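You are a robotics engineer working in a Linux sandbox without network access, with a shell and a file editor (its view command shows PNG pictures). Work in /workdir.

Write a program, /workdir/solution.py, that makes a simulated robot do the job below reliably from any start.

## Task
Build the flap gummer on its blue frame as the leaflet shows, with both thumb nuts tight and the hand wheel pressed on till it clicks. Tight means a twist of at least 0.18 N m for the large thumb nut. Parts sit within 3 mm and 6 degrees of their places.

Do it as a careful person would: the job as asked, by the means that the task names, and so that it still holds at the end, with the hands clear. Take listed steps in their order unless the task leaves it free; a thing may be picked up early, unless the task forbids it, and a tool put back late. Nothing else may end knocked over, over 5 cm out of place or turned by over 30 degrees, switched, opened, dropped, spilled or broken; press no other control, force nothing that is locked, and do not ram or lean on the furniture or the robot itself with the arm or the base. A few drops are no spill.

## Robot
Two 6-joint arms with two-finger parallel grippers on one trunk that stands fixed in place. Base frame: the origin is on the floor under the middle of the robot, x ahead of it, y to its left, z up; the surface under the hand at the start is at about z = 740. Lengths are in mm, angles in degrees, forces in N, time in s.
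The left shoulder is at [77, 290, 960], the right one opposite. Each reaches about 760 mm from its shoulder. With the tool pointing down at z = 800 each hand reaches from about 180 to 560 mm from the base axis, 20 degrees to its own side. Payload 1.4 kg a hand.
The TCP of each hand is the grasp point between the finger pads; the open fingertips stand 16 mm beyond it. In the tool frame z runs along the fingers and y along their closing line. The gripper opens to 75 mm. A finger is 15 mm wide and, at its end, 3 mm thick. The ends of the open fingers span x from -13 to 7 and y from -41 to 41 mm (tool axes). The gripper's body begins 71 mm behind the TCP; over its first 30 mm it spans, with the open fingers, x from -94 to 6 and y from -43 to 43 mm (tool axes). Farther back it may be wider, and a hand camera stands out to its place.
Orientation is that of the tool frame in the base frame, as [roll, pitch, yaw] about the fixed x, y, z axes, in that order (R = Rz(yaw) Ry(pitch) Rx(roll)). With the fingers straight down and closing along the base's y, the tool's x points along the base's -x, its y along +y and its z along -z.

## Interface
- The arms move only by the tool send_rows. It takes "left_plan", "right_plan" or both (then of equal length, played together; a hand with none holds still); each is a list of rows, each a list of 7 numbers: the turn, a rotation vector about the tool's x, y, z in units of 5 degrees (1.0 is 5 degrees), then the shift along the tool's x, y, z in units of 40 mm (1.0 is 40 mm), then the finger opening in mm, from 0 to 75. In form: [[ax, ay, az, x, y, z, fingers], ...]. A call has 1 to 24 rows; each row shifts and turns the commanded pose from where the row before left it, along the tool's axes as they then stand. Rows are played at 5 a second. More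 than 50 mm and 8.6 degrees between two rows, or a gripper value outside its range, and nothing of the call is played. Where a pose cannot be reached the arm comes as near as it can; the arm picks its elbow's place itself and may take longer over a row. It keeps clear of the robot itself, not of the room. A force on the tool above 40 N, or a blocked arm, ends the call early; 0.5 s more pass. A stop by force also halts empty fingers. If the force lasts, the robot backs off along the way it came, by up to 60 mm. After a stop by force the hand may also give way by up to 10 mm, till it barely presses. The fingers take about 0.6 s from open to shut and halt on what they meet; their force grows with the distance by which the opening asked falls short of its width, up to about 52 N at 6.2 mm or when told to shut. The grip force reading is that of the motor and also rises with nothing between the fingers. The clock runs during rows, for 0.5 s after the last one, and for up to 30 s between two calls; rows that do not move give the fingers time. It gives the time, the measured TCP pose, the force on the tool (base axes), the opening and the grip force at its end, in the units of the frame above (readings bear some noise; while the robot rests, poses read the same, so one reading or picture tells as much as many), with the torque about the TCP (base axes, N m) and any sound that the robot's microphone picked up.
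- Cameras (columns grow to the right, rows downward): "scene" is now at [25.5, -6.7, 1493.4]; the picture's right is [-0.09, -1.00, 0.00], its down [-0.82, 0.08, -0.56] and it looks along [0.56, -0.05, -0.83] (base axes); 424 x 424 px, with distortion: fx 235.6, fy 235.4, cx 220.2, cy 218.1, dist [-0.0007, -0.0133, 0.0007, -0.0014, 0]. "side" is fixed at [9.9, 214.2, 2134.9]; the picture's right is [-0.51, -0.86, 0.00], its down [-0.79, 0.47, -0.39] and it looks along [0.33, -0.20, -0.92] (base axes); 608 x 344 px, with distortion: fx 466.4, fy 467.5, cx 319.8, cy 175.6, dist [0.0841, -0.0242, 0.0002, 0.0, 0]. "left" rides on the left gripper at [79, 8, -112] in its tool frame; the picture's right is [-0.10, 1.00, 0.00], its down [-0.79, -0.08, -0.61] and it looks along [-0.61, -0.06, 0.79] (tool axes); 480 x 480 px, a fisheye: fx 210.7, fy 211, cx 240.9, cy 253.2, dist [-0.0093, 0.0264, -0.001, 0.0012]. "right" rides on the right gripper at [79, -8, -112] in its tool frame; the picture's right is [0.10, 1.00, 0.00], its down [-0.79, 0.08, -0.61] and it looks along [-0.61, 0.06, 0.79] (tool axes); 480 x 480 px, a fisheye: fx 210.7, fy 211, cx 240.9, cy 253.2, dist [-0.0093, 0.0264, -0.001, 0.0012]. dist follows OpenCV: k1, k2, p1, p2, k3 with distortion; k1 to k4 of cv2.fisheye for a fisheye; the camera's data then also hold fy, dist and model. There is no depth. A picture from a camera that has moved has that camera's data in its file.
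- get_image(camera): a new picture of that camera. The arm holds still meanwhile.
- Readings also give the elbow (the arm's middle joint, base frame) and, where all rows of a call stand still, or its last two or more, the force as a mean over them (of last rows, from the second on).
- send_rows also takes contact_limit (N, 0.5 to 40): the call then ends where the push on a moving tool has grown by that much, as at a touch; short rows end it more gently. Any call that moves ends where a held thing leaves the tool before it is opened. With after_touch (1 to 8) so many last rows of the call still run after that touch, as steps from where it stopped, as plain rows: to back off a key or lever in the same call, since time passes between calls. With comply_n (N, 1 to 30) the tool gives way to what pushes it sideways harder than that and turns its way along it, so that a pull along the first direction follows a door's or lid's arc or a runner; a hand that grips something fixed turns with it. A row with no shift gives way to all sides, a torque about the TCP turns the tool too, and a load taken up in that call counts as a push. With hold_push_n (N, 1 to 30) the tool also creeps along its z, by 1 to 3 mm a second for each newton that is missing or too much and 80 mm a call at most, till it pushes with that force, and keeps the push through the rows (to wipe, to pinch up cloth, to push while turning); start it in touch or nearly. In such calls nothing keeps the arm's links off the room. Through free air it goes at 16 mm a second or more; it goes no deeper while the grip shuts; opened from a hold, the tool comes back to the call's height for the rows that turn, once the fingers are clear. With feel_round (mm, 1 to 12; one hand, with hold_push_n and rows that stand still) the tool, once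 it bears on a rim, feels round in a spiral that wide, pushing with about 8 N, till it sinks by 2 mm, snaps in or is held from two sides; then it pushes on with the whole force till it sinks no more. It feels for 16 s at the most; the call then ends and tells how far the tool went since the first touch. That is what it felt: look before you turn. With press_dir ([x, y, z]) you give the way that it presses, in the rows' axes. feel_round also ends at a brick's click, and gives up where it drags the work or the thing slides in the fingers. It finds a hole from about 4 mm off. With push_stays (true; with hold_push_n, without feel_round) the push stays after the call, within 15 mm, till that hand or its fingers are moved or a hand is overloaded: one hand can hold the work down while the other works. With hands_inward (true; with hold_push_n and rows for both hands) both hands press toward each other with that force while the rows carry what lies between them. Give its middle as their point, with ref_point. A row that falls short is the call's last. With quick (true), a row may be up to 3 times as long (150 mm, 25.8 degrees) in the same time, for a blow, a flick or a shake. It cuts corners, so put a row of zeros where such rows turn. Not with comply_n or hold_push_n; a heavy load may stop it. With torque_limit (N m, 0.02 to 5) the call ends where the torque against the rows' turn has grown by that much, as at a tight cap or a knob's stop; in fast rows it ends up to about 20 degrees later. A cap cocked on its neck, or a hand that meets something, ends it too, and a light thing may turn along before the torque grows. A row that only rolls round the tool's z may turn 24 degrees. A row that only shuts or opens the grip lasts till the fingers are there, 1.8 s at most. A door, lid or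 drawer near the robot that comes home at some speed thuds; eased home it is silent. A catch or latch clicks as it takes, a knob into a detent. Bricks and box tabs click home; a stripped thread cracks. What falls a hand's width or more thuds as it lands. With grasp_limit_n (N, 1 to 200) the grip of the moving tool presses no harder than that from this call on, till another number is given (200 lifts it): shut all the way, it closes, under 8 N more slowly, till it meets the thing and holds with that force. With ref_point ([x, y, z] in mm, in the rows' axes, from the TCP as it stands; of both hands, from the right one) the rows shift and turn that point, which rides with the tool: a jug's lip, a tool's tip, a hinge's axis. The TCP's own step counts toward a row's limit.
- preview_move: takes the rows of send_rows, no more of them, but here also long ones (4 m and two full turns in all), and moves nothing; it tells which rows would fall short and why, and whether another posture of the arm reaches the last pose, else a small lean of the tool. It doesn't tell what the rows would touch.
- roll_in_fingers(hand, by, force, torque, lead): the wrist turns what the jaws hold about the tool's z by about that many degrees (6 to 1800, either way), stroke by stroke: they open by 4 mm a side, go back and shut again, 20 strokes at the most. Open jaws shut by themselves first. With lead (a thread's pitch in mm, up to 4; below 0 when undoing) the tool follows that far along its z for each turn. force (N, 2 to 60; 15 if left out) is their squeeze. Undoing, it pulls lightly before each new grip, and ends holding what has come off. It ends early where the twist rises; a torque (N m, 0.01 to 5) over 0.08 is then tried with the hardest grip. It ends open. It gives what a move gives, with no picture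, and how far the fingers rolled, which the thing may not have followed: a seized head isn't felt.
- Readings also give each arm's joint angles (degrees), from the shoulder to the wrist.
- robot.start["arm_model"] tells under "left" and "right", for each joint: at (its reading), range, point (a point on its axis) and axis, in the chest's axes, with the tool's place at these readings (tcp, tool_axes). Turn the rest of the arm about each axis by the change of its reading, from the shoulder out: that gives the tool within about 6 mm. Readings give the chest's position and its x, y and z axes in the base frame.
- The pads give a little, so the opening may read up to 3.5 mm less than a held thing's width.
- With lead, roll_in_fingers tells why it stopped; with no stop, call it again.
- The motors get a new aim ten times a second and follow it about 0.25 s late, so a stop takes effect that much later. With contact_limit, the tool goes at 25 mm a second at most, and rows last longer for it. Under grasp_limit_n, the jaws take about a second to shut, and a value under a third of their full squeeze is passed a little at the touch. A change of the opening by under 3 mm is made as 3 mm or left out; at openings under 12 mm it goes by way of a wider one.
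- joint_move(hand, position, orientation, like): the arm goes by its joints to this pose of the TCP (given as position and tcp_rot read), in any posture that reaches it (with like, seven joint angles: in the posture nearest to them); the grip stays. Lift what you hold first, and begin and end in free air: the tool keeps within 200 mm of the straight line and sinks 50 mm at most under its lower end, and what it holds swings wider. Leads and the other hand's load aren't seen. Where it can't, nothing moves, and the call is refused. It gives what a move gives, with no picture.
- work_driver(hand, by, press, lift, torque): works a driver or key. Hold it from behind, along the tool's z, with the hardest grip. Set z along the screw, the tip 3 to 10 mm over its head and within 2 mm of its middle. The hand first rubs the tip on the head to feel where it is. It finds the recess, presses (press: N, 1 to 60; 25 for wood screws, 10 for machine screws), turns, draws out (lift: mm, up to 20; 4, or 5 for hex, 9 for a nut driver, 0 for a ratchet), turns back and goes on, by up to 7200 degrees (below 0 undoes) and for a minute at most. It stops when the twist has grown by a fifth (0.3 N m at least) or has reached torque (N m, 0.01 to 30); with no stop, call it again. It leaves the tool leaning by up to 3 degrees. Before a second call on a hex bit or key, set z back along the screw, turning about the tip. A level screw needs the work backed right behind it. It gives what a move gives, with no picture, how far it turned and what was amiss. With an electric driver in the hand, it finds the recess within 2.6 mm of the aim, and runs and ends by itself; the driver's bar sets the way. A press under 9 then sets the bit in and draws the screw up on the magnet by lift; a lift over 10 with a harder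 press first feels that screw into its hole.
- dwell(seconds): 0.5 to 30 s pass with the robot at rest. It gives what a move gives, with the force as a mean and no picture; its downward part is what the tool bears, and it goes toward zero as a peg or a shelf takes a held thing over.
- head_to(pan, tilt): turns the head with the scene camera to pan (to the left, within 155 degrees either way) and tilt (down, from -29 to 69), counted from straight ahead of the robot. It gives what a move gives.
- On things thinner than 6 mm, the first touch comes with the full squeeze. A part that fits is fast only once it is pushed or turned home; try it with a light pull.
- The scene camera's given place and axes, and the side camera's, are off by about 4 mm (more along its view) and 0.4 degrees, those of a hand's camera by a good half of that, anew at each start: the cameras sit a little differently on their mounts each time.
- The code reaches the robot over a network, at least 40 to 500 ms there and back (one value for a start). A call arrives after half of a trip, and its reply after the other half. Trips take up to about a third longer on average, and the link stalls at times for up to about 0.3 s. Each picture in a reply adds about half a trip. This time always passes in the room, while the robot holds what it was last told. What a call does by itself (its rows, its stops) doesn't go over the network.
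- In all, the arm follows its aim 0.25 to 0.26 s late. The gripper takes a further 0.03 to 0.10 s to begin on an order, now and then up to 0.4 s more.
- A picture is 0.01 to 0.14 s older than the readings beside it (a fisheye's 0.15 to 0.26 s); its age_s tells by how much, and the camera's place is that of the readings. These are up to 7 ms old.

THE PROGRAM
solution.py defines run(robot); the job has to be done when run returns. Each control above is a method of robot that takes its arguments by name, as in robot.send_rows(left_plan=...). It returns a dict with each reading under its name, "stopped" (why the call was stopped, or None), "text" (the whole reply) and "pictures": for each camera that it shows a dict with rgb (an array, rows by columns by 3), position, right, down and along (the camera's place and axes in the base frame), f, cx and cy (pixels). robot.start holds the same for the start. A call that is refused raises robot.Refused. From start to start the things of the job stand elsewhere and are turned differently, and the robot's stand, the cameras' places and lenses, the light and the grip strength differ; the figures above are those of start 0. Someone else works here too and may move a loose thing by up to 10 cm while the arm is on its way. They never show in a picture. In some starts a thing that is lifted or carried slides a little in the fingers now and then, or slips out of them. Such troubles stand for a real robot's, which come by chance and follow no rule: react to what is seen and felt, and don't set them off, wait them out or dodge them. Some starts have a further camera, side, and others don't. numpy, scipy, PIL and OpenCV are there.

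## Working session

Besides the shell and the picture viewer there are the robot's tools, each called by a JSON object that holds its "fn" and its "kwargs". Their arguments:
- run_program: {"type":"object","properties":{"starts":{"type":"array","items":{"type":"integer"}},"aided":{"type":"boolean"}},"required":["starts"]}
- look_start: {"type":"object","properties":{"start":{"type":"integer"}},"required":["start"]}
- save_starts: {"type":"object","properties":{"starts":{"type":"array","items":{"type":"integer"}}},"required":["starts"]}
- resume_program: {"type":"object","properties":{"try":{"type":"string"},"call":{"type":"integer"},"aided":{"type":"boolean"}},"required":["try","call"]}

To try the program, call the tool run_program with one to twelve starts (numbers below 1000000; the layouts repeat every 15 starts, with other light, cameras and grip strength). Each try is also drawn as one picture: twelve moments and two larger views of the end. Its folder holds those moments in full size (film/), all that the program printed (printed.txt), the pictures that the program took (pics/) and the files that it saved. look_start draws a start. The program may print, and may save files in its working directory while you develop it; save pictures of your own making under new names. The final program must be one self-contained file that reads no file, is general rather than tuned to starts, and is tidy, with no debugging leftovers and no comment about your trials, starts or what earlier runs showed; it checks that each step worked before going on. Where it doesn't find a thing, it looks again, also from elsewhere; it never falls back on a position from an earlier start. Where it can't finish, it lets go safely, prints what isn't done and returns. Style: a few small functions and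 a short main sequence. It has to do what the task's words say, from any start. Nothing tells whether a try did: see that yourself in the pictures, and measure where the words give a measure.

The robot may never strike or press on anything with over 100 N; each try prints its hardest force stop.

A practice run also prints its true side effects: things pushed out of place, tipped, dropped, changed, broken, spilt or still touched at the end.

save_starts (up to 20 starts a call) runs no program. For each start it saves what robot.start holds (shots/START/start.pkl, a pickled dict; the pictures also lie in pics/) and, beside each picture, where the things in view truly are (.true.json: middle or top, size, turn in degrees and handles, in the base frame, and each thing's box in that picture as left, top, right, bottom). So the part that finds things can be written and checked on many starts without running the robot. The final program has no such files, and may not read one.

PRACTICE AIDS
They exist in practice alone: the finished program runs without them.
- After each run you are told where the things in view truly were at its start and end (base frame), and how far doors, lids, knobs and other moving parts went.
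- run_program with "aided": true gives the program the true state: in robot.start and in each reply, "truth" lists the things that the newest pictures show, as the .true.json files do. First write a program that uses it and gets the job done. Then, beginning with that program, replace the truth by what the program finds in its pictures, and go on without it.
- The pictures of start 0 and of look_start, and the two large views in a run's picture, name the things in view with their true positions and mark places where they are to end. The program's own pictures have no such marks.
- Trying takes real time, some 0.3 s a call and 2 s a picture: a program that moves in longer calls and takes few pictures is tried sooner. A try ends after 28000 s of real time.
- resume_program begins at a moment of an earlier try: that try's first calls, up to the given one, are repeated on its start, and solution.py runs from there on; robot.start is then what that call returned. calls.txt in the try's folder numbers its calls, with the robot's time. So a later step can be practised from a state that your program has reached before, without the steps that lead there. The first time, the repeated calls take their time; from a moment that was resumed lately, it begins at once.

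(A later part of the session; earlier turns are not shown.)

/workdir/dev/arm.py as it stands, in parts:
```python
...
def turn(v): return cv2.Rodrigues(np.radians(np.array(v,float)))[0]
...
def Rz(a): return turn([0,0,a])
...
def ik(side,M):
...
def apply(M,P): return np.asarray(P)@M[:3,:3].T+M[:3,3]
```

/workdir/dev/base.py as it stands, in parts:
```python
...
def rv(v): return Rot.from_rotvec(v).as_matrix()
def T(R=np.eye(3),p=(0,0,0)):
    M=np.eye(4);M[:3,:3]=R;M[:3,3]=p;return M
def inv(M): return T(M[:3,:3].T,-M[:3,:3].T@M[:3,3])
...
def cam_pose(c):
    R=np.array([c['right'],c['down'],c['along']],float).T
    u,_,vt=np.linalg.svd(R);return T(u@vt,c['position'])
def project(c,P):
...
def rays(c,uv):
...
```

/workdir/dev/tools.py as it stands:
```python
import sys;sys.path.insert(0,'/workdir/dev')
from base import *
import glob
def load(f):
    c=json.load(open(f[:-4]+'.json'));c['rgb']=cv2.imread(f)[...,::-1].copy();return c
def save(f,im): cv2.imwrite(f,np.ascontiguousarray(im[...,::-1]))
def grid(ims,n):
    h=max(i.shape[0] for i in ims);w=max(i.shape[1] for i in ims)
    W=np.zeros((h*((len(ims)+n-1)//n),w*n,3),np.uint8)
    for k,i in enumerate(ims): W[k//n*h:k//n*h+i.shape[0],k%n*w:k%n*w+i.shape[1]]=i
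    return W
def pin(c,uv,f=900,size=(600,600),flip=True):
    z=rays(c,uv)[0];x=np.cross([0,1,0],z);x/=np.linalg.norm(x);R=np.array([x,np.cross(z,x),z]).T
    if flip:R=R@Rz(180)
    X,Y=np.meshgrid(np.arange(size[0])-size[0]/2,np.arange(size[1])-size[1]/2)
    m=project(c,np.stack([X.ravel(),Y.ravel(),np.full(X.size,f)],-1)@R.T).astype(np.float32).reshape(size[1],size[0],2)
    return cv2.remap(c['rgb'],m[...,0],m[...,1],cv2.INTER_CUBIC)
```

```bash
cd /workdir
cat > /tmp/t.py <<'E'
from tools import *
L=pickle.load(open('/workdir/runs/006_start12/log.pkl','rb'))
print([(i,e['tag']) for i,e in enumerate(L)])
ims=[]
W=[i for i,e in enumerate(L) if e['tag'].startswith('wiper')];R=[i for i,e in enumerate(L) if e['tag'].startswith('roller')]
for i,P,s in [(W[0],(381,363,751),2),(W[1],(381,363,751),2),(W[2],(381,363,751),2),(W[4],(381,363,751),2),(W[5],(374,283,751),4),(W[6],(374,283,751),4),(R[0],(555,215,766),4),(R[1],(555,215,766),4),(R[2],(555,215,766),4),(R[-4],(585,400,766),4),(R[-3],(585,400,766),4),(R[-2],(585,400,766),4)]:
    e=L[i];c=e['pic'];X=inv(cam_pose(c));p=X[:3,:3]@P+X[:3,3];uv=project(c,p)[0]
    ims.append(pin(c,uv,f=np.linalg.norm(p)*s,size=(450,330)))
save('/workdir/v/a.png',grid(ims,4))
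G=[e for e in L if e['tag']=='gripper'];O=[e for e in L if e['tag']=='own']
save('/workdir/v/b.png',grid([G[i]['pic']['rgb'][:400,40:440] for i in (0,1,2,3,5,7)]+[O[i]['pic']['rgb'][60:460,40:440] for i in (1,6)],4))
E
./py /tmp/t.py
```

```text
[(0, 'wiper -80 40 180'), (1, 'wiper -30 45 180'), (2, 'wiper 0 10 180'), (3, 'wiper 30 45 180'), (4, 'wiper 80 40 180'), (5, 'wiper -60 40 180'), (6, 'wiper 60 40 180'), (7, 'roller -80 40 150'), (8, 'roller -30 45 150'), (9, 'roller 0 10 190'), (10, 'roller 30 45 150'), (11, 'roller 50 25 160'), (12, 'roller -80 40 150'), (13, 'roller -30 45 150'), (14, 'roller 30 45 150'), (15, 'roller -50 25 160'), (16, 'trough 0 10 180'), (17, 'trough 30 45 180'), (18, 'trough 80 40 180'), (19, 'gripper'), (20, 'own'), (21, 'gripper'), (22, 'own'), (23, 'gripper'), (24, 'own'), (25, 'gripper'), (26, 'own'), (27, 'gripper'), (28, 'own'), (29, 'gripper'), (30, 'own'), (31, 'gripper'), (32, 'own'), (33, 'gripper'), (34, 'own')]
```

View /workdir/v/a.png

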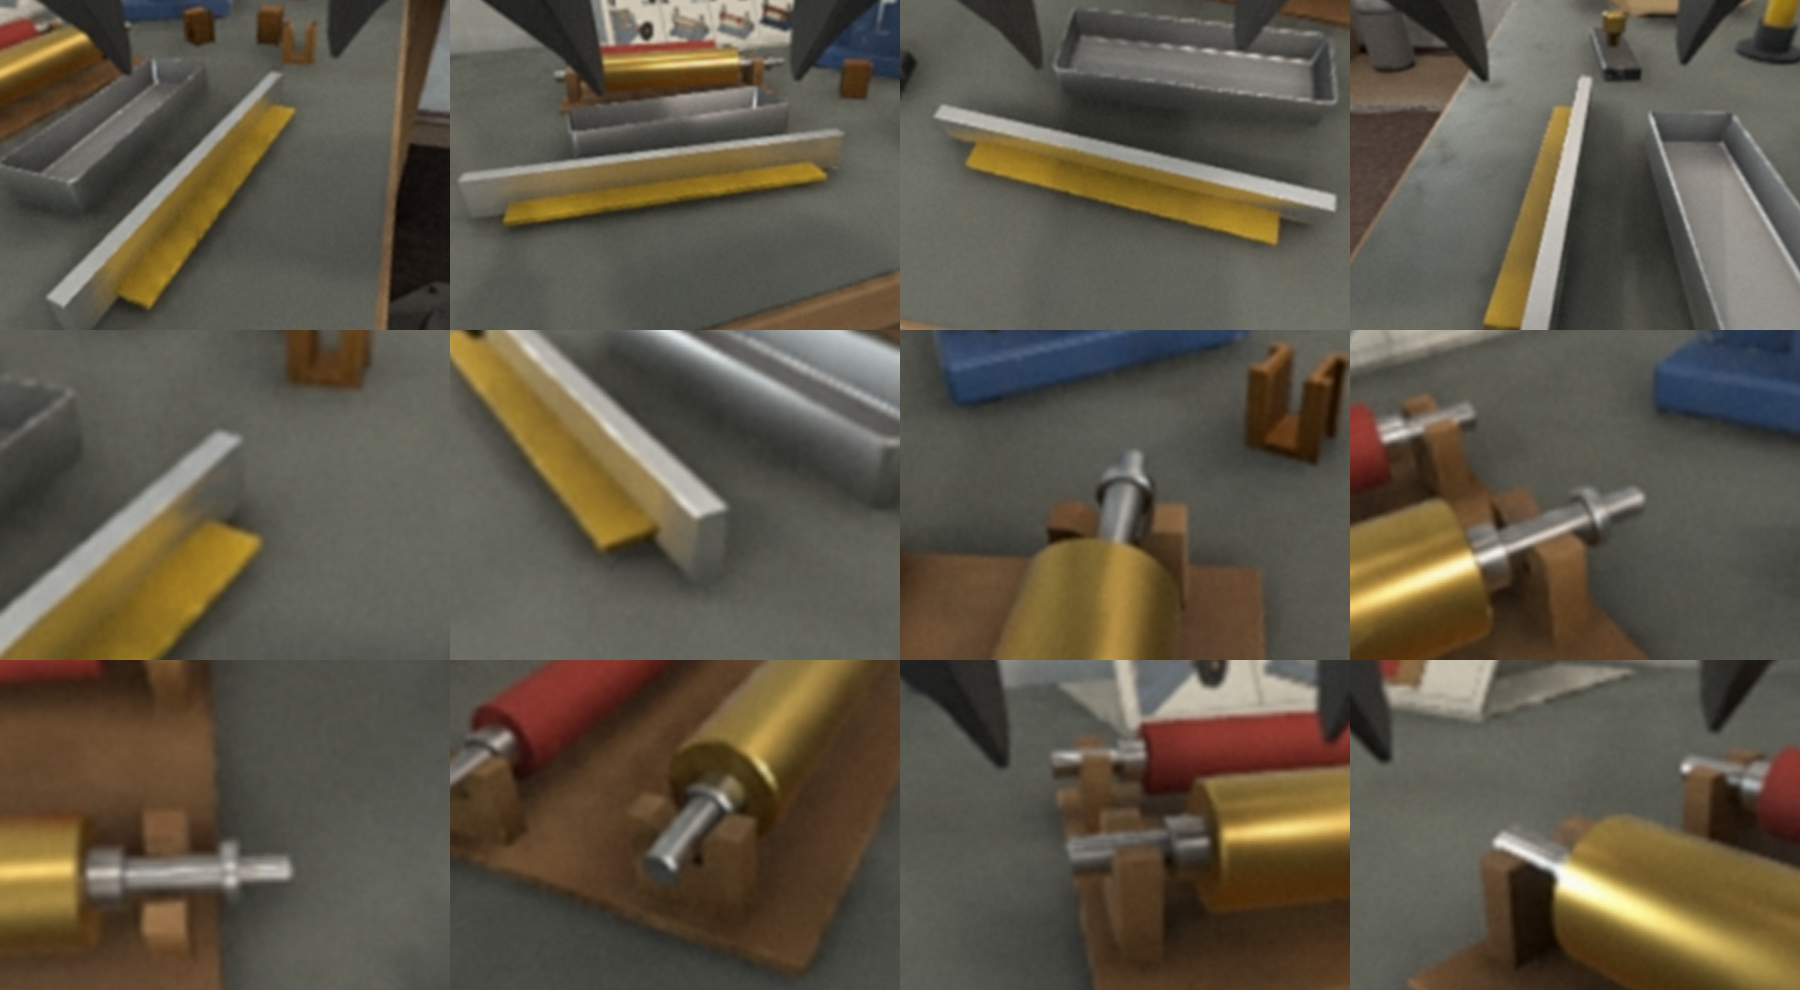

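View /workdir/v/b.png

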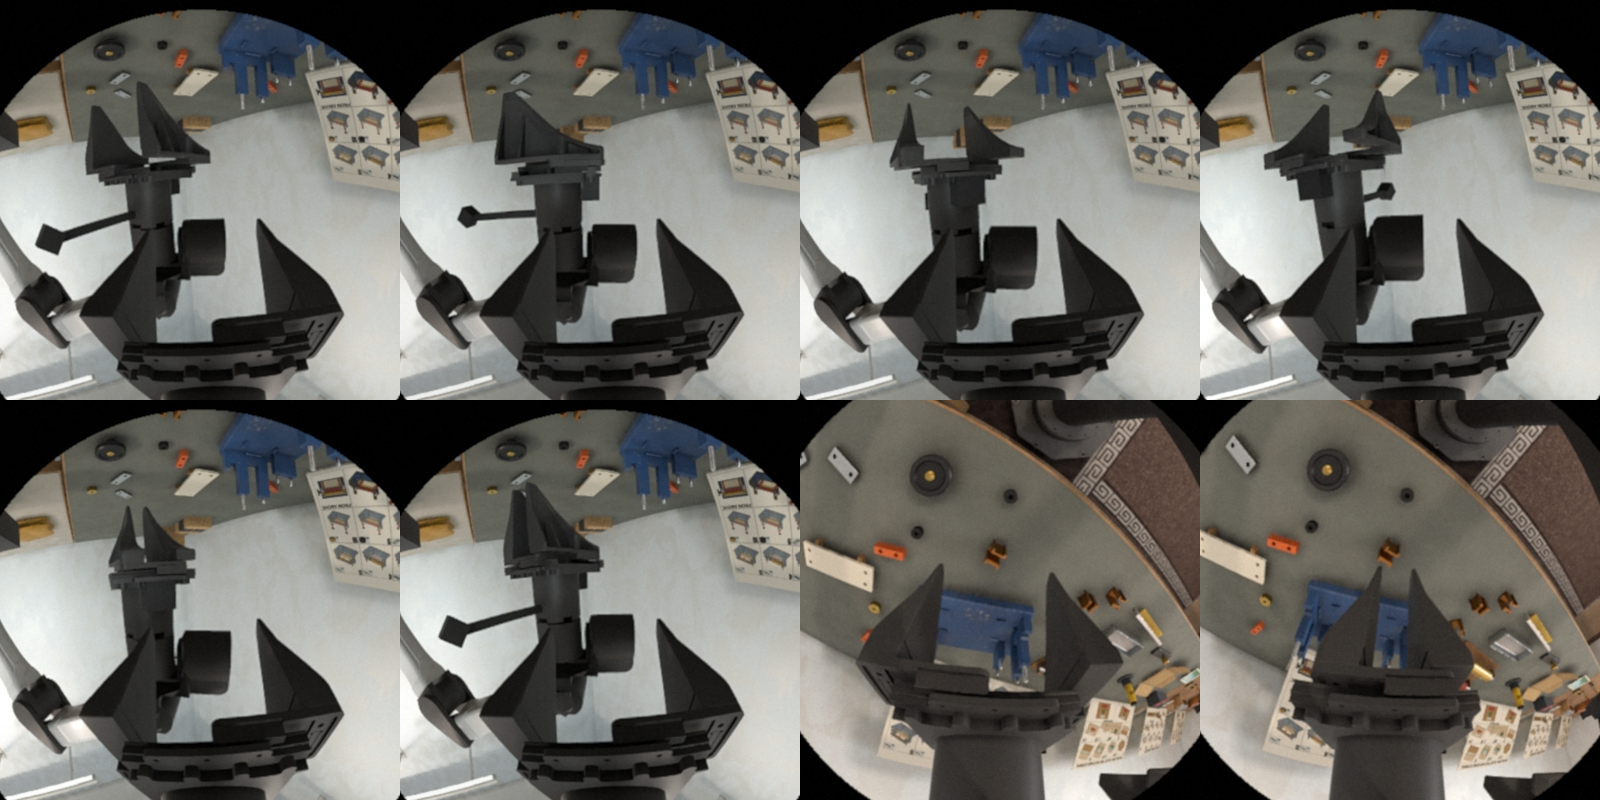

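```bash
cd /workdir; cat > dev/vis0.py <<'E'
"""modelling-time edge fitter (no colour model)"""
from arm import *
from scipy.spatial import ConvexHull
def unit(v): v=np.asarray(v,float);return v/np.linalg.norm(v,axis=-1,keepdims=True)
BOXE=[(a,b) for a in range(8) for b in range(a) if a^b in(1,2,4)]
BOXF=[(0,1,2),(4,5,6),(0,1,4),(2,3,6),(0,2,4),(1,3,5)]
class Hexa:
    def __init__(s,V,mat):
        s.V=V=np.array(V,float);s.mat=mat;c=V.mean(0);N=unit([np.cross(V[b]-V[a],V[d]-V[a]) for a,b,d in BOXF]);A=V[[f[0] for f in BOXF]]
        N*=np.sign(((A-c)*N).sum(1))[:,None];s.N=N;s.D=(N*A).sum(1);s.k=None
    def edges(s,eye,step,like=None):
        if like is None: s.k=[max(1,int(np.linalg.norm(s.V[a]-s.V[b])/step)) for a,b in BOXE]
        P=[];D=[]
        for (a,b),k in zip(BOXE,(like or s).k):
            d=s.V[b]-s.V[a];P.append(s.V[a]+np.outer((np.arange(k)+.5)/k,d));D.append(np.tile(unit(d),(k,1)))
        return np.vstack(P),np.vstack(D)
def box(x,y,z,mat): return Hexa([(a,b,c) for a in x for b in y for c in z],mat)
class Cyl:
    def __init__(s,a,b,r,mat):
        s.a,s.b,s.r,s.mat=np.array(a,float),np.array(b,float),r,mat;s.w=w=unit(s.b-s.a);s.u=unit(np.cross(w,[0,1,0]));s.v=np.cross(w,s.u)
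        t=np.arange(16)*np.pi/8;N=np.outer(np.cos(t),s.u)+np.outer(np.sin(t),s.v)
        s.N=np.vstack([N,w,-w]);s.D=np.r_[N@s.a+r*.98,w@s.b,-w@s.a]
    def edges(s,eye,step,like=None):
        if like is None: s.k=(max(8,int(6.3*s.r/step*1.5)),int(np.linalg.norm(s.b-s.a)/step))
        k,m=(like or s).k;t=np.arange(k)*2*np.pi/k;N=np.outer(np.cos(t),s.u)+np.outer(np.sin(t),s.v);Tn=np.cross(s.w,N)
        P=[s.a+s.r*N,s.b+s.r*N];D=[Tn,Tn]
        e=eye-s.a;ph=np.arctan2(e@s.v,e@s.u);al=np.arccos(min(1,s.r/np.hypot(e@s.v,e@s.u)))
        for g in(ph+al,ph-al):
            P.append(s.a+s.r*(np.cos(g)*s.u+np.sin(g)*s.v)+np.outer((np.arange(m)+.5)/max(m,1),s.b-s.a));D.append(np.tile(s.w,(m,1)))
        return np.vstack(P),np.vstack(D)
def cast(solids,eye,d):
    N=np.vstack([s.N for s in solids]);D=np.concatenate([s.D for s in solids])-.03;st=np.cumsum([0]+[len(s.D) for s in solids])[:-1]
    den=d@N.T;t=(D-N@eye)/np.where(np.abs(den)<1e-9,1e-9,den)
    lo=np.where(den<0,t,-1e9);tin=np.maximum.reduceat(lo,st,1);tout=np.minimum.reduceat(np.where(den>=0,t,1e9),st,1)
    tin[(tin>tout)|(tin<0)]=1e9;i=tin.argmin(1);dep=tin.min(1)
    f=np.abs(lo-dep[:,None]).argmin(1)
    return dep,np.where(dep<1e8,i,-1),N[f]
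def all_edges(solids,eye,step,like=None):
    E=[s.edges(eye,step,None if like is None else like[i]) for i,s in enumerate(solids)]
    return np.vstack([e[0] for e in E]),np.vstack([e[1] for e in E])
def visible(solids,c,X,step,mask=None):
    eye=inv(X)[:3,3];P,D=all_edges(solids,eye,step);uv=project(c,apply(X,P));t=unit(project(c,apply(X,P+.1*D))-uv+1e-9);n=t@[[0,1],[-1,0]]
    dist=np.linalg.norm(P-eye,axis=1);ok=cast(solids,eye,unit(P-eye))[0]>dist-1
    a,b=[cast(solids,eye,rays(c,uv+s*n)@X[:3,:3]) for s in(-.8,.8)];mats=np.array([s.mat for s in solids]+['bg'])
    same=(mats[a[1]]==mats[b[1]])&((a[2]*b[2]).sum(1)>.8)
    ok&=~same&(np.hypot(*(uv-[c['cx'],c['cy']]).T)<236)&(uv>4).all(1)&(uv<475).all(1)
    if mask is not None:
        i=np.clip(uv.astype(int),0,479);ok&=mask[i[:,1],i[:,0]]
    ix=np.flatnonzero(ok);return ix,P[ix],uv[ix],n[ix],mats[a[1]][ix],mats[b[1]][ix]
def profile(c,uv,n,reach):
    if 'lab' not in c:
        g=c['rgb'].astype(np.float32);l=g.mean(2)+15
        c['lab']=np.dstack([np.sqrt(l)/5,(g[...,0]-g[...,2])/l*.8,(g[...,1]-(g[...,0]+g[...,2])/2)/l*.8])
    s=np.arange(-reach-1,reach+1.01,.5);t=n@[[0,1],[-1,0]];G=0
    for o in(-1,0,1):
        m=(uv[:,None]+s[None,:,None]*n[:,None]+o*t[:,None]).astype(np.float32)
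        G=G+cv2.remap(c['lab'],m[...,0],m[...,1],cv2.INTER_CUBIC)/3
    return s[1:-1],np.linalg.norm(G[:,2:]-G[:,:-2],axis=2)
def measure(c,uv,n,reach,sig):
    s,g=profile(c,uv,n,reach);a,b,d=g[:,:-2],g[:,1:-1],g[:,2:];pk=(b>a)&(b>=d)
    pos=s[1:-1]+.25*(a-d)/np.minimum(a-2*b+d,-1e-6)*pk
    w=pk*(b*b/(b*b+.07**2))*np.exp(-pos**2/(2*sig**2));W=w.sum(1)
    return (w*pos).sum(1)/(W+1e-9),W/(W+.3)
def delta(x): return T(turn(x[:3]),x[3:])
def jac(c,X,P,n):
    uv=project(c,apply(X,P));return np.stack([((project(c,apply(X@delta(e*.01),P))-uv)*n).sum(1)/.01 for e in np.eye(6)],1)
def free_mask(c):
    m=np.ones((480,480),np.uint8);cv2.fillPoly(m,[np.array([(170,215),(200,215),(200,320),(280,320),(280,215),(310,215),(400,320),(330,480),(150,480),(85,320)])],0);return m>0
def fit_pose(solids,c,X,step=3,sigs=(6,6,4,4,3,2,2,1.5,1,1),prior=None):
    for sig in sigs:
        ix,P,uv,n,_,_=visible(solids,c,X,step,free_mask(c));r,w=measure(c,uv,n,int(2.5*sig+1),sig);J=jac(c,X,P,n)
        X=X@delta(np.linalg.solve(J.T@(J*w[:,None])+np.diag([1,1,1,.05,.05,.05])*sig*sig*.3,J.T@(w*r)))
    return X,w.mean()
def draw(solids,c,X,step=1.5,zoom=3,size=None):
    ix,P,uv,n,_,_=visible(solids,c,X,step,free_mask(c))
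    lo=np.maximum(uv.min(0)-8,0).astype(int);hi=np.minimum(uv.max(0)+8,479).astype(int)
    if size: zoom=min(size[0]/(hi[0]-lo[0]),size[1]/(hi[1]-lo[1]))
    im=cv2.resize(c['rgb'][lo[1]:hi[1],lo[0]:hi[0]],None,fx=zoom,fy=zoom,interpolation=cv2.INTER_CUBIC)
    im=(255*(im/255.)**.75).astype(np.uint8)
    for p in (uv-lo+.5)*zoom-.5: cv2.circle(im,(int(p[0]*8),int(p[1]*8)),6,(0,255,0),-1,cv2.LINE_AA,3)
    return im[::-1,::-1]
def bundle(build,par,views,free,step=3,sigs=(2,1.5,1.5,1,1,.8,.8),damp=1.):
    """views: list of [c,X]"""
    for sig in sigs:
        S=build(par);S2=[build({**par,k:par[k]+.01}) for k in free];m=len(free);N=m+6*len(views);H=np.zeros((N,N));g=np.zeros(N);q=[]
        for j,(c,X) in enumerate(views):
            ix,P,uv,n,_,_=visible(S,c,X,step,free_mask(c));r,w=measure(c,uv,n,int(2.5*sig+1),sig);eye=inv(X)[:3,3]
            J=np.hstack([np.stack([((project(c,apply(X,all_edges(s,eye,step,S)[0][ix]))-uv)*n).sum(1)/.01 for s in S2],1),jac(c,X,P,n)])
            I=np.r_[:m,m+6*j:m+6*j+6];H[np.ix_(I,I)]+=J.T@(J*w[:,None]);g[I]+=J.T@(w*r);q.append((w*r*r).sum()/w.sum())
        H+=np.eye(N)*damp*np.r_[np.ones(m),np.tile([.3,.3,.3,.03,.03,.03],len(views))];x=np.linalg.solve(H,g)
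        for k,d in zip(free,x): par[k]+=d
        for j,v in enumerate(views): v[1]=v[1]@delta(x[m+6*j:m+6*j+6])
    sd=np.sqrt(np.diag(np.linalg.inv(H)))*.5
    print(' '.join(f'{k}={par[k]:.2f}({s:.2f})' for k,s in zip(free,sd)),'rms',np.sqrt(np.mean(q)).round(2))
    return par
def coarse(solids,c,X,reach=25,step=3):
    ix,P,uv,n,a,b=visible(solids,c,X,step,free_mask(c));profile(c,uv[:1],n[:1],1);k=(a=='bg')|(b=='bg');uv,n=uv[k],n[k]
    L=cv2.GaussianBlur(c['lab'],(0,0),1);gx,gy=[cv2.Sobel(L,cv2.CV_32F,*o)/8 for o in((1,0),(0,1))]
    sh=np.mgrid[-reach:reach+1,-reach:reach+1].reshape(2,-1).T;m=np.clip(np.round(uv[None]+sh[:,None]).astype(int),0,479)
    g=np.linalg.norm(gx[m[...,1],m[...,0]]*n[:,:1]+gy[m[...,1],m[...,0]]*n[:,1:],axis=2);sc=(g/(g+.08)).mean(1)
    d=sh[sc.argmax()];o=uv.mean(0);r0,r1=rays(c,[o,o+d]);return T(rv(np.cross(r0,r1)))@X,sc.max()
E
cat > dev/m_frame.py <<'E'
from tools import *
from vis0 import *
par=dict(L=105,Yf=-69.5,Yb=70.5,H=20,xi=81,xo=95,y0=-13,y1=7,y2=27,y3=47,y4=57,y5=67,zs=35,zt=108,zw=45,zl=65,px0=64,px1=76,py0=-63,py1=-20,pz=64,
  sx=88,sy=37,sz=139,sr=3,qx=88,qy=-3,qz=117,qr=3,ax=70,ay=-56,by=-26,az=80,ar=3,lx0=45,lx1=61,lf0=-12,lf1=-9,lb0=43,lb1=46,lz=25,ex0=77,ex1=80,ey0=2,ey1=32)
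def build(p):
    g=type('P',(),p);S=[box((-g.L,g.L),(g.Yf,g.Yb),(0,g.H),'blue')]
    for s in(-1,1):
        x=(s*g.xi,s*g.xo)
        for y,z in(((g.y0,g.y1),g.zt),((g.y1,g.y2),g.zs),((g.y2,g.y3),g.zt),((g.y3,g.y4),g.zw),((g.y4,g.y5),g.zl)): S.append(box(x,y,(g.H,z),'blue'))
        S.append(box((s*g.px0,s*g.px1),(g.py0,g.py1),(g.H,g.pz),'blue'))
        for x,y,z0,z1,r in((g.sx,g.sy,g.zt,g.sz,g.sr),(g.qx,g.qy,g.zt,g.qz,g.qr),(g.ax,g.ay,g.pz,g.az,g.ar),(g.ax,g.by,g.pz,g.az,g.ar)): S.append(Cyl((s*x,y,z0),(s*x,y,z1),r,'steel'))
        for x,y in(((g.lx0,g.lx1),(g.lf0,g.lf1)),((g.lx0,g.lx1),(g.lb0,g.lb1)),((g.ex0,g.ex1),(g.ey0,g.ey1))): S.append(box((s*x[0],s*x[1]),y,(g.H,g.lz),'blue'))
    return S
def entries():
    out=[]
    for run in('005_start9','005_start8'):
        for e in pickle.load(open(f'/workdir/runs/{run}/log.pkl','rb')):
            if e['tag'].startswith('frame'):
                e['F']=T(Rz(-45),[423,399,740]) if '9' in run else T(Rz(-86),[459,-14,740]);out.append(e)
    return out
if __name__=='__main__':
    E=entries();S=build(par);V=[]
    for e in E:
        c=e['pic'];X=inv(cam_pose(c))@e['F'];X,_=coarse(S,c,X);X,q=fit_pose(S,c,X);V.append([c,X])
    pickle.dump((par,V),open('/tmp/frame.pkl','wb'))
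    save('/workdir/v/a.png',grid([draw(S,*V[i],step=2.5,size=(600,500)) for i in(1,4,5,8,12,16)],3))
E
time ./py dev/m_frame.py
```

```text
real	0m8.369s
user	0m15.759s
sys	0m0.500s
```

View /workdir/v/a.png

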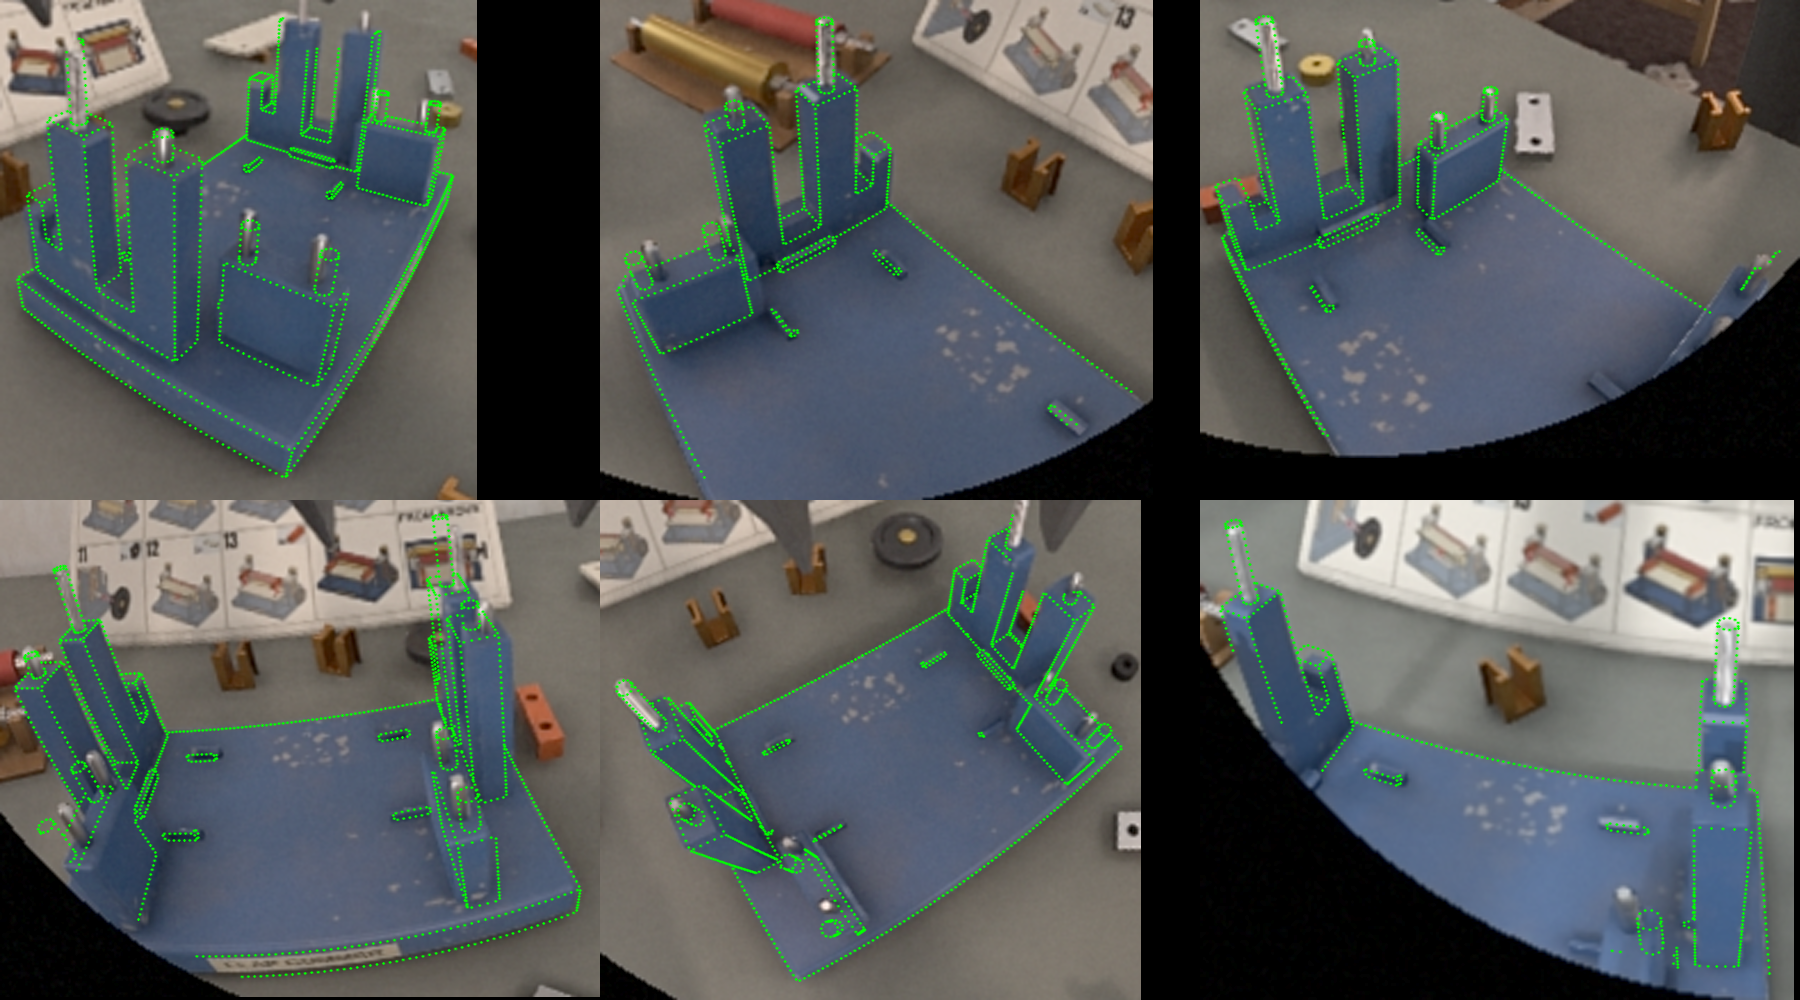

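```bash
cd /workdir; sed -i 's/^PYTHONPATH/OMP_NUM_THREADS=1 OPENBLAS_NUM_THREADS=1 PYTHONPATH/' py; cat > /tmp/t.py <<'E'
from m_frame import *
par,V=pickle.load(open('/tmp/frame.pkl','rb'))
par.update(ay=-50,by=-21,py0=-59,py1=-15,az=83,qz=120,H=18)
free=[k for k in par if k not in('L','Yf')]
V=[v for v in V]
bundle(build,par,V,[k for k in free if k[0] not in'le' and k[-1]!='r'],sigs=(4,4,3,3,3,2,2))
for v in V: v[1],q=fit_pose(build(par),*v);print(round(q,2),end=' ')
bundle(build,par,V,free,sigs=(2,2,1.5,1.5,1,1,1,.8,.8),step=2)
pickle.dump((par,V),open('/tmp/frame2.pkl','wb'));S=build(par)
save('/workdir/v/a.png',grid([draw(S,*V[i],step=2.5,size=(600,500)) for i in(1,4,5,8,12,16)],3))
E
time ./py /tmp/t.py
```

```text
Yb=70.31(0.04) H=20.83(0.04) xi=84.06(0.02) xo=98.02(0.02) y0=-13.93(0.03) y1=5.97(0.04) y2=26.26(0.04) y3=47.24(0.04) y4=58.22(0.06) y5=67.80(0.05) zs=27.61(0.08) zt=108.42(0.05) zw=48.63(0.10) zl=58.32(0.08) px0=61.09(0.03) px1=73.11(0.03) py0=-61.08(0.03) py1=-14.97(0.04) pz=64.06(0.05) sx=91.24(0.04) sy=36.82(0.05) sz=136.00(0.07) qx=91.06(0.04) qy=-3.26(0.05) qz=118.87(0.07) ax=67.76(0.03) ay=-50.33(0.04) by=-21.53(0.04) az=81.06(0.06) rms 0.63
0.68 0.66 0.69 0.68 0.69 0.67 0.67 0.68 0.67 0.67 0.67 0.65 0.68 0.67 0.67 0.67 0.69 0.68 0.68 0.68 0.68 0.67 Yb=70.36(0.04) H=17.91(0.06) xi=83.85(0.02) xo=97.13(0.02) y0=-14.42(0.03) y1=5.17(0.03) y2=25.58(0.03) y3=45.60(0.04) y4=57.89(0.05) y5=67.34(0.05) zs=19.35(0.16) zt=104.62(0.07) zw=44.90(0.10) zl=56.27(0.08) px0=59.88(0.03) px1=72.74(0.03) py0=-60.95(0.03) py1=-15.73(0.04) pz=60.32(0.07) sx=90.71(0.03) sy=35.82(0.05) sz=133.50(0.08) sr=2.56(0.02) qx=90.44(0.04) qy=-4.62(0.05) qz=116.43(0.09) qr=2.02(0.02) ax=66.46(0.03) ay=-50.81(0.03) by=-22.63(0.04) az=79.79(0.08) ar=1.95(0.01) lx0=42.58(0.50) lx1=58.96(0.40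) lf0=-10.71(0.26) lf1=-10.72(0.26) lb0=43.25(0.24) lb1=43.23(0.24) lz=20.21(0.15) ex0=78.96(0.20) ex1=78.98(0.20) ey0=0.05(0.50) ey1=30.00(0.42) rms 0.38
real	1m1.392s
user	0m56.639s
sys	0m4.743s
```

View /workdir/v/a.png

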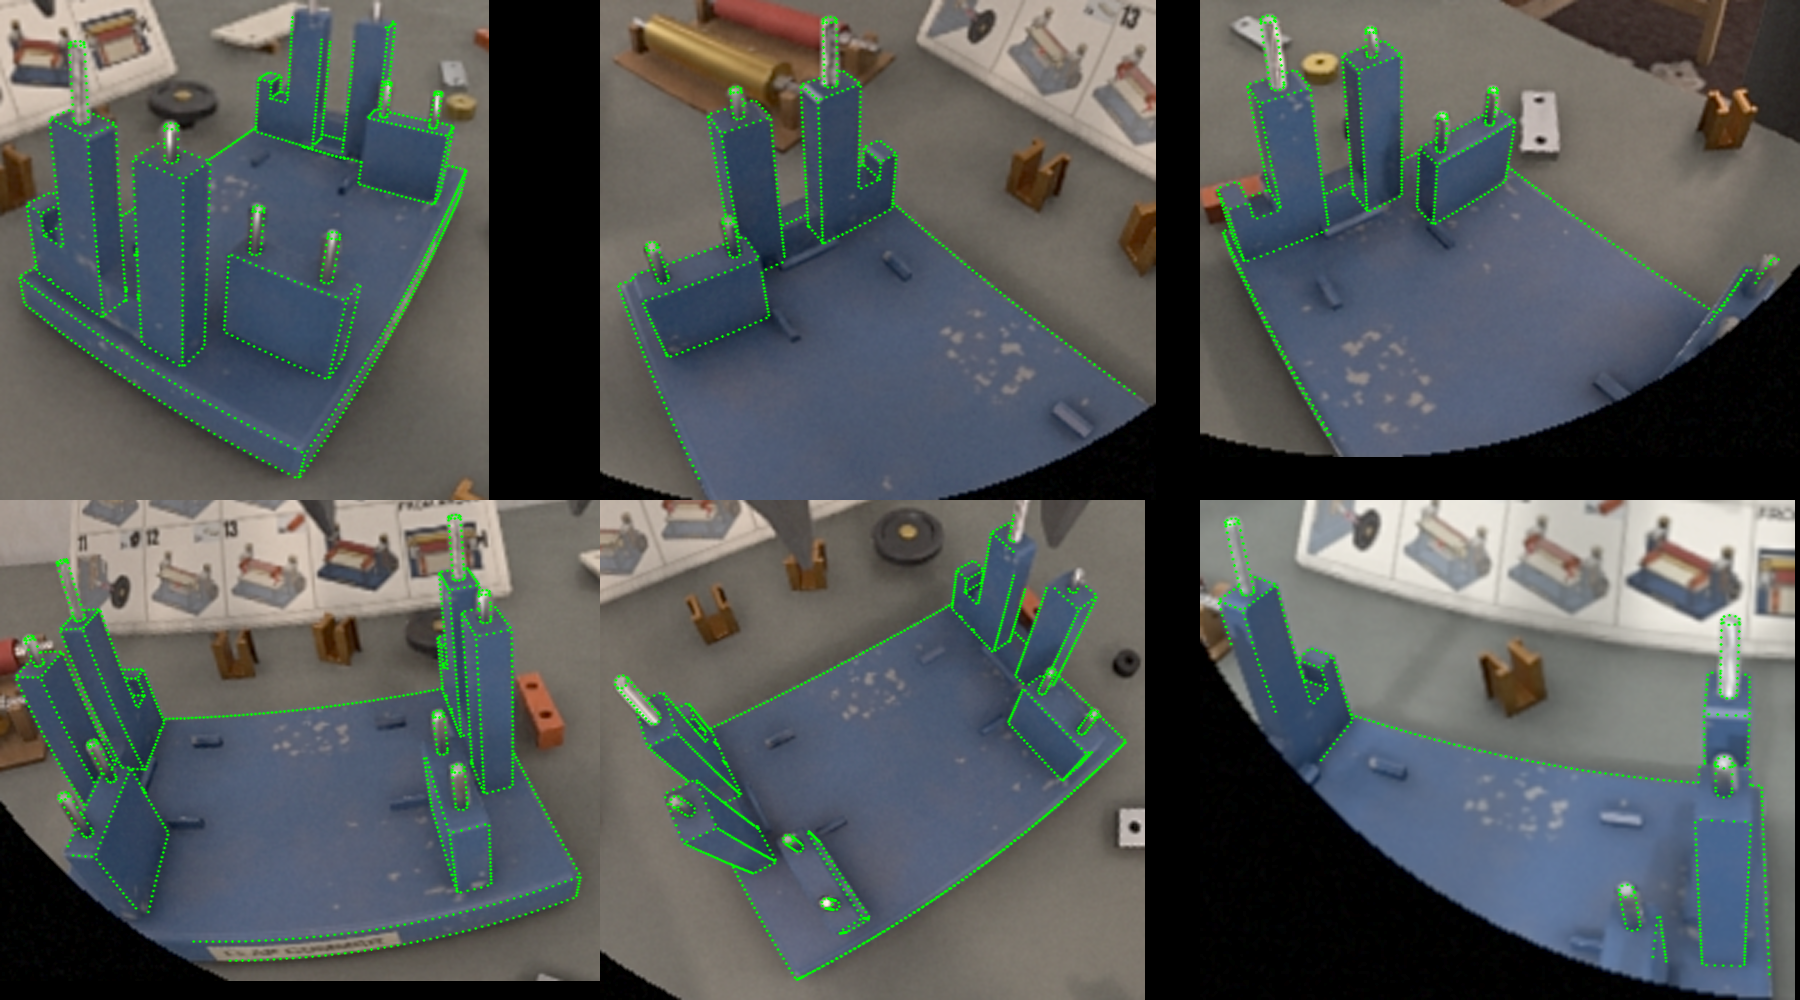

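```bash
cd /workdir; cat > /tmp/t.py <<'E'
from m_frame import *
par,V=pickle.load(open('/tmp/frame2.pkl','rb'))
ims=[]
def z(i,P,s=6):
    c,X=V[i];p=apply(X,P);im=pin(c,project(c,p)[0],f=np.linalg.norm(p)*s,size=(450,420));im=(255*np.clip(im/200.,0,1)**.8).astype(np.uint8);ims.append(im)
z(1,(-91,15,108));z(4,(-91,15,108));z(5,(91,15,108));z(16,(91,15,108));z(4,(-85,30,35));z(5,(85,30,35));z(16,(-85,40,35));z(0,(-70,-30,62))
save('/workdir/v/a.png',grid(ims,4))
E
time ./py /tmp/t.py
```

```text
real	0m0.445s
user	0m0.330s
sys	0m0.114s
```

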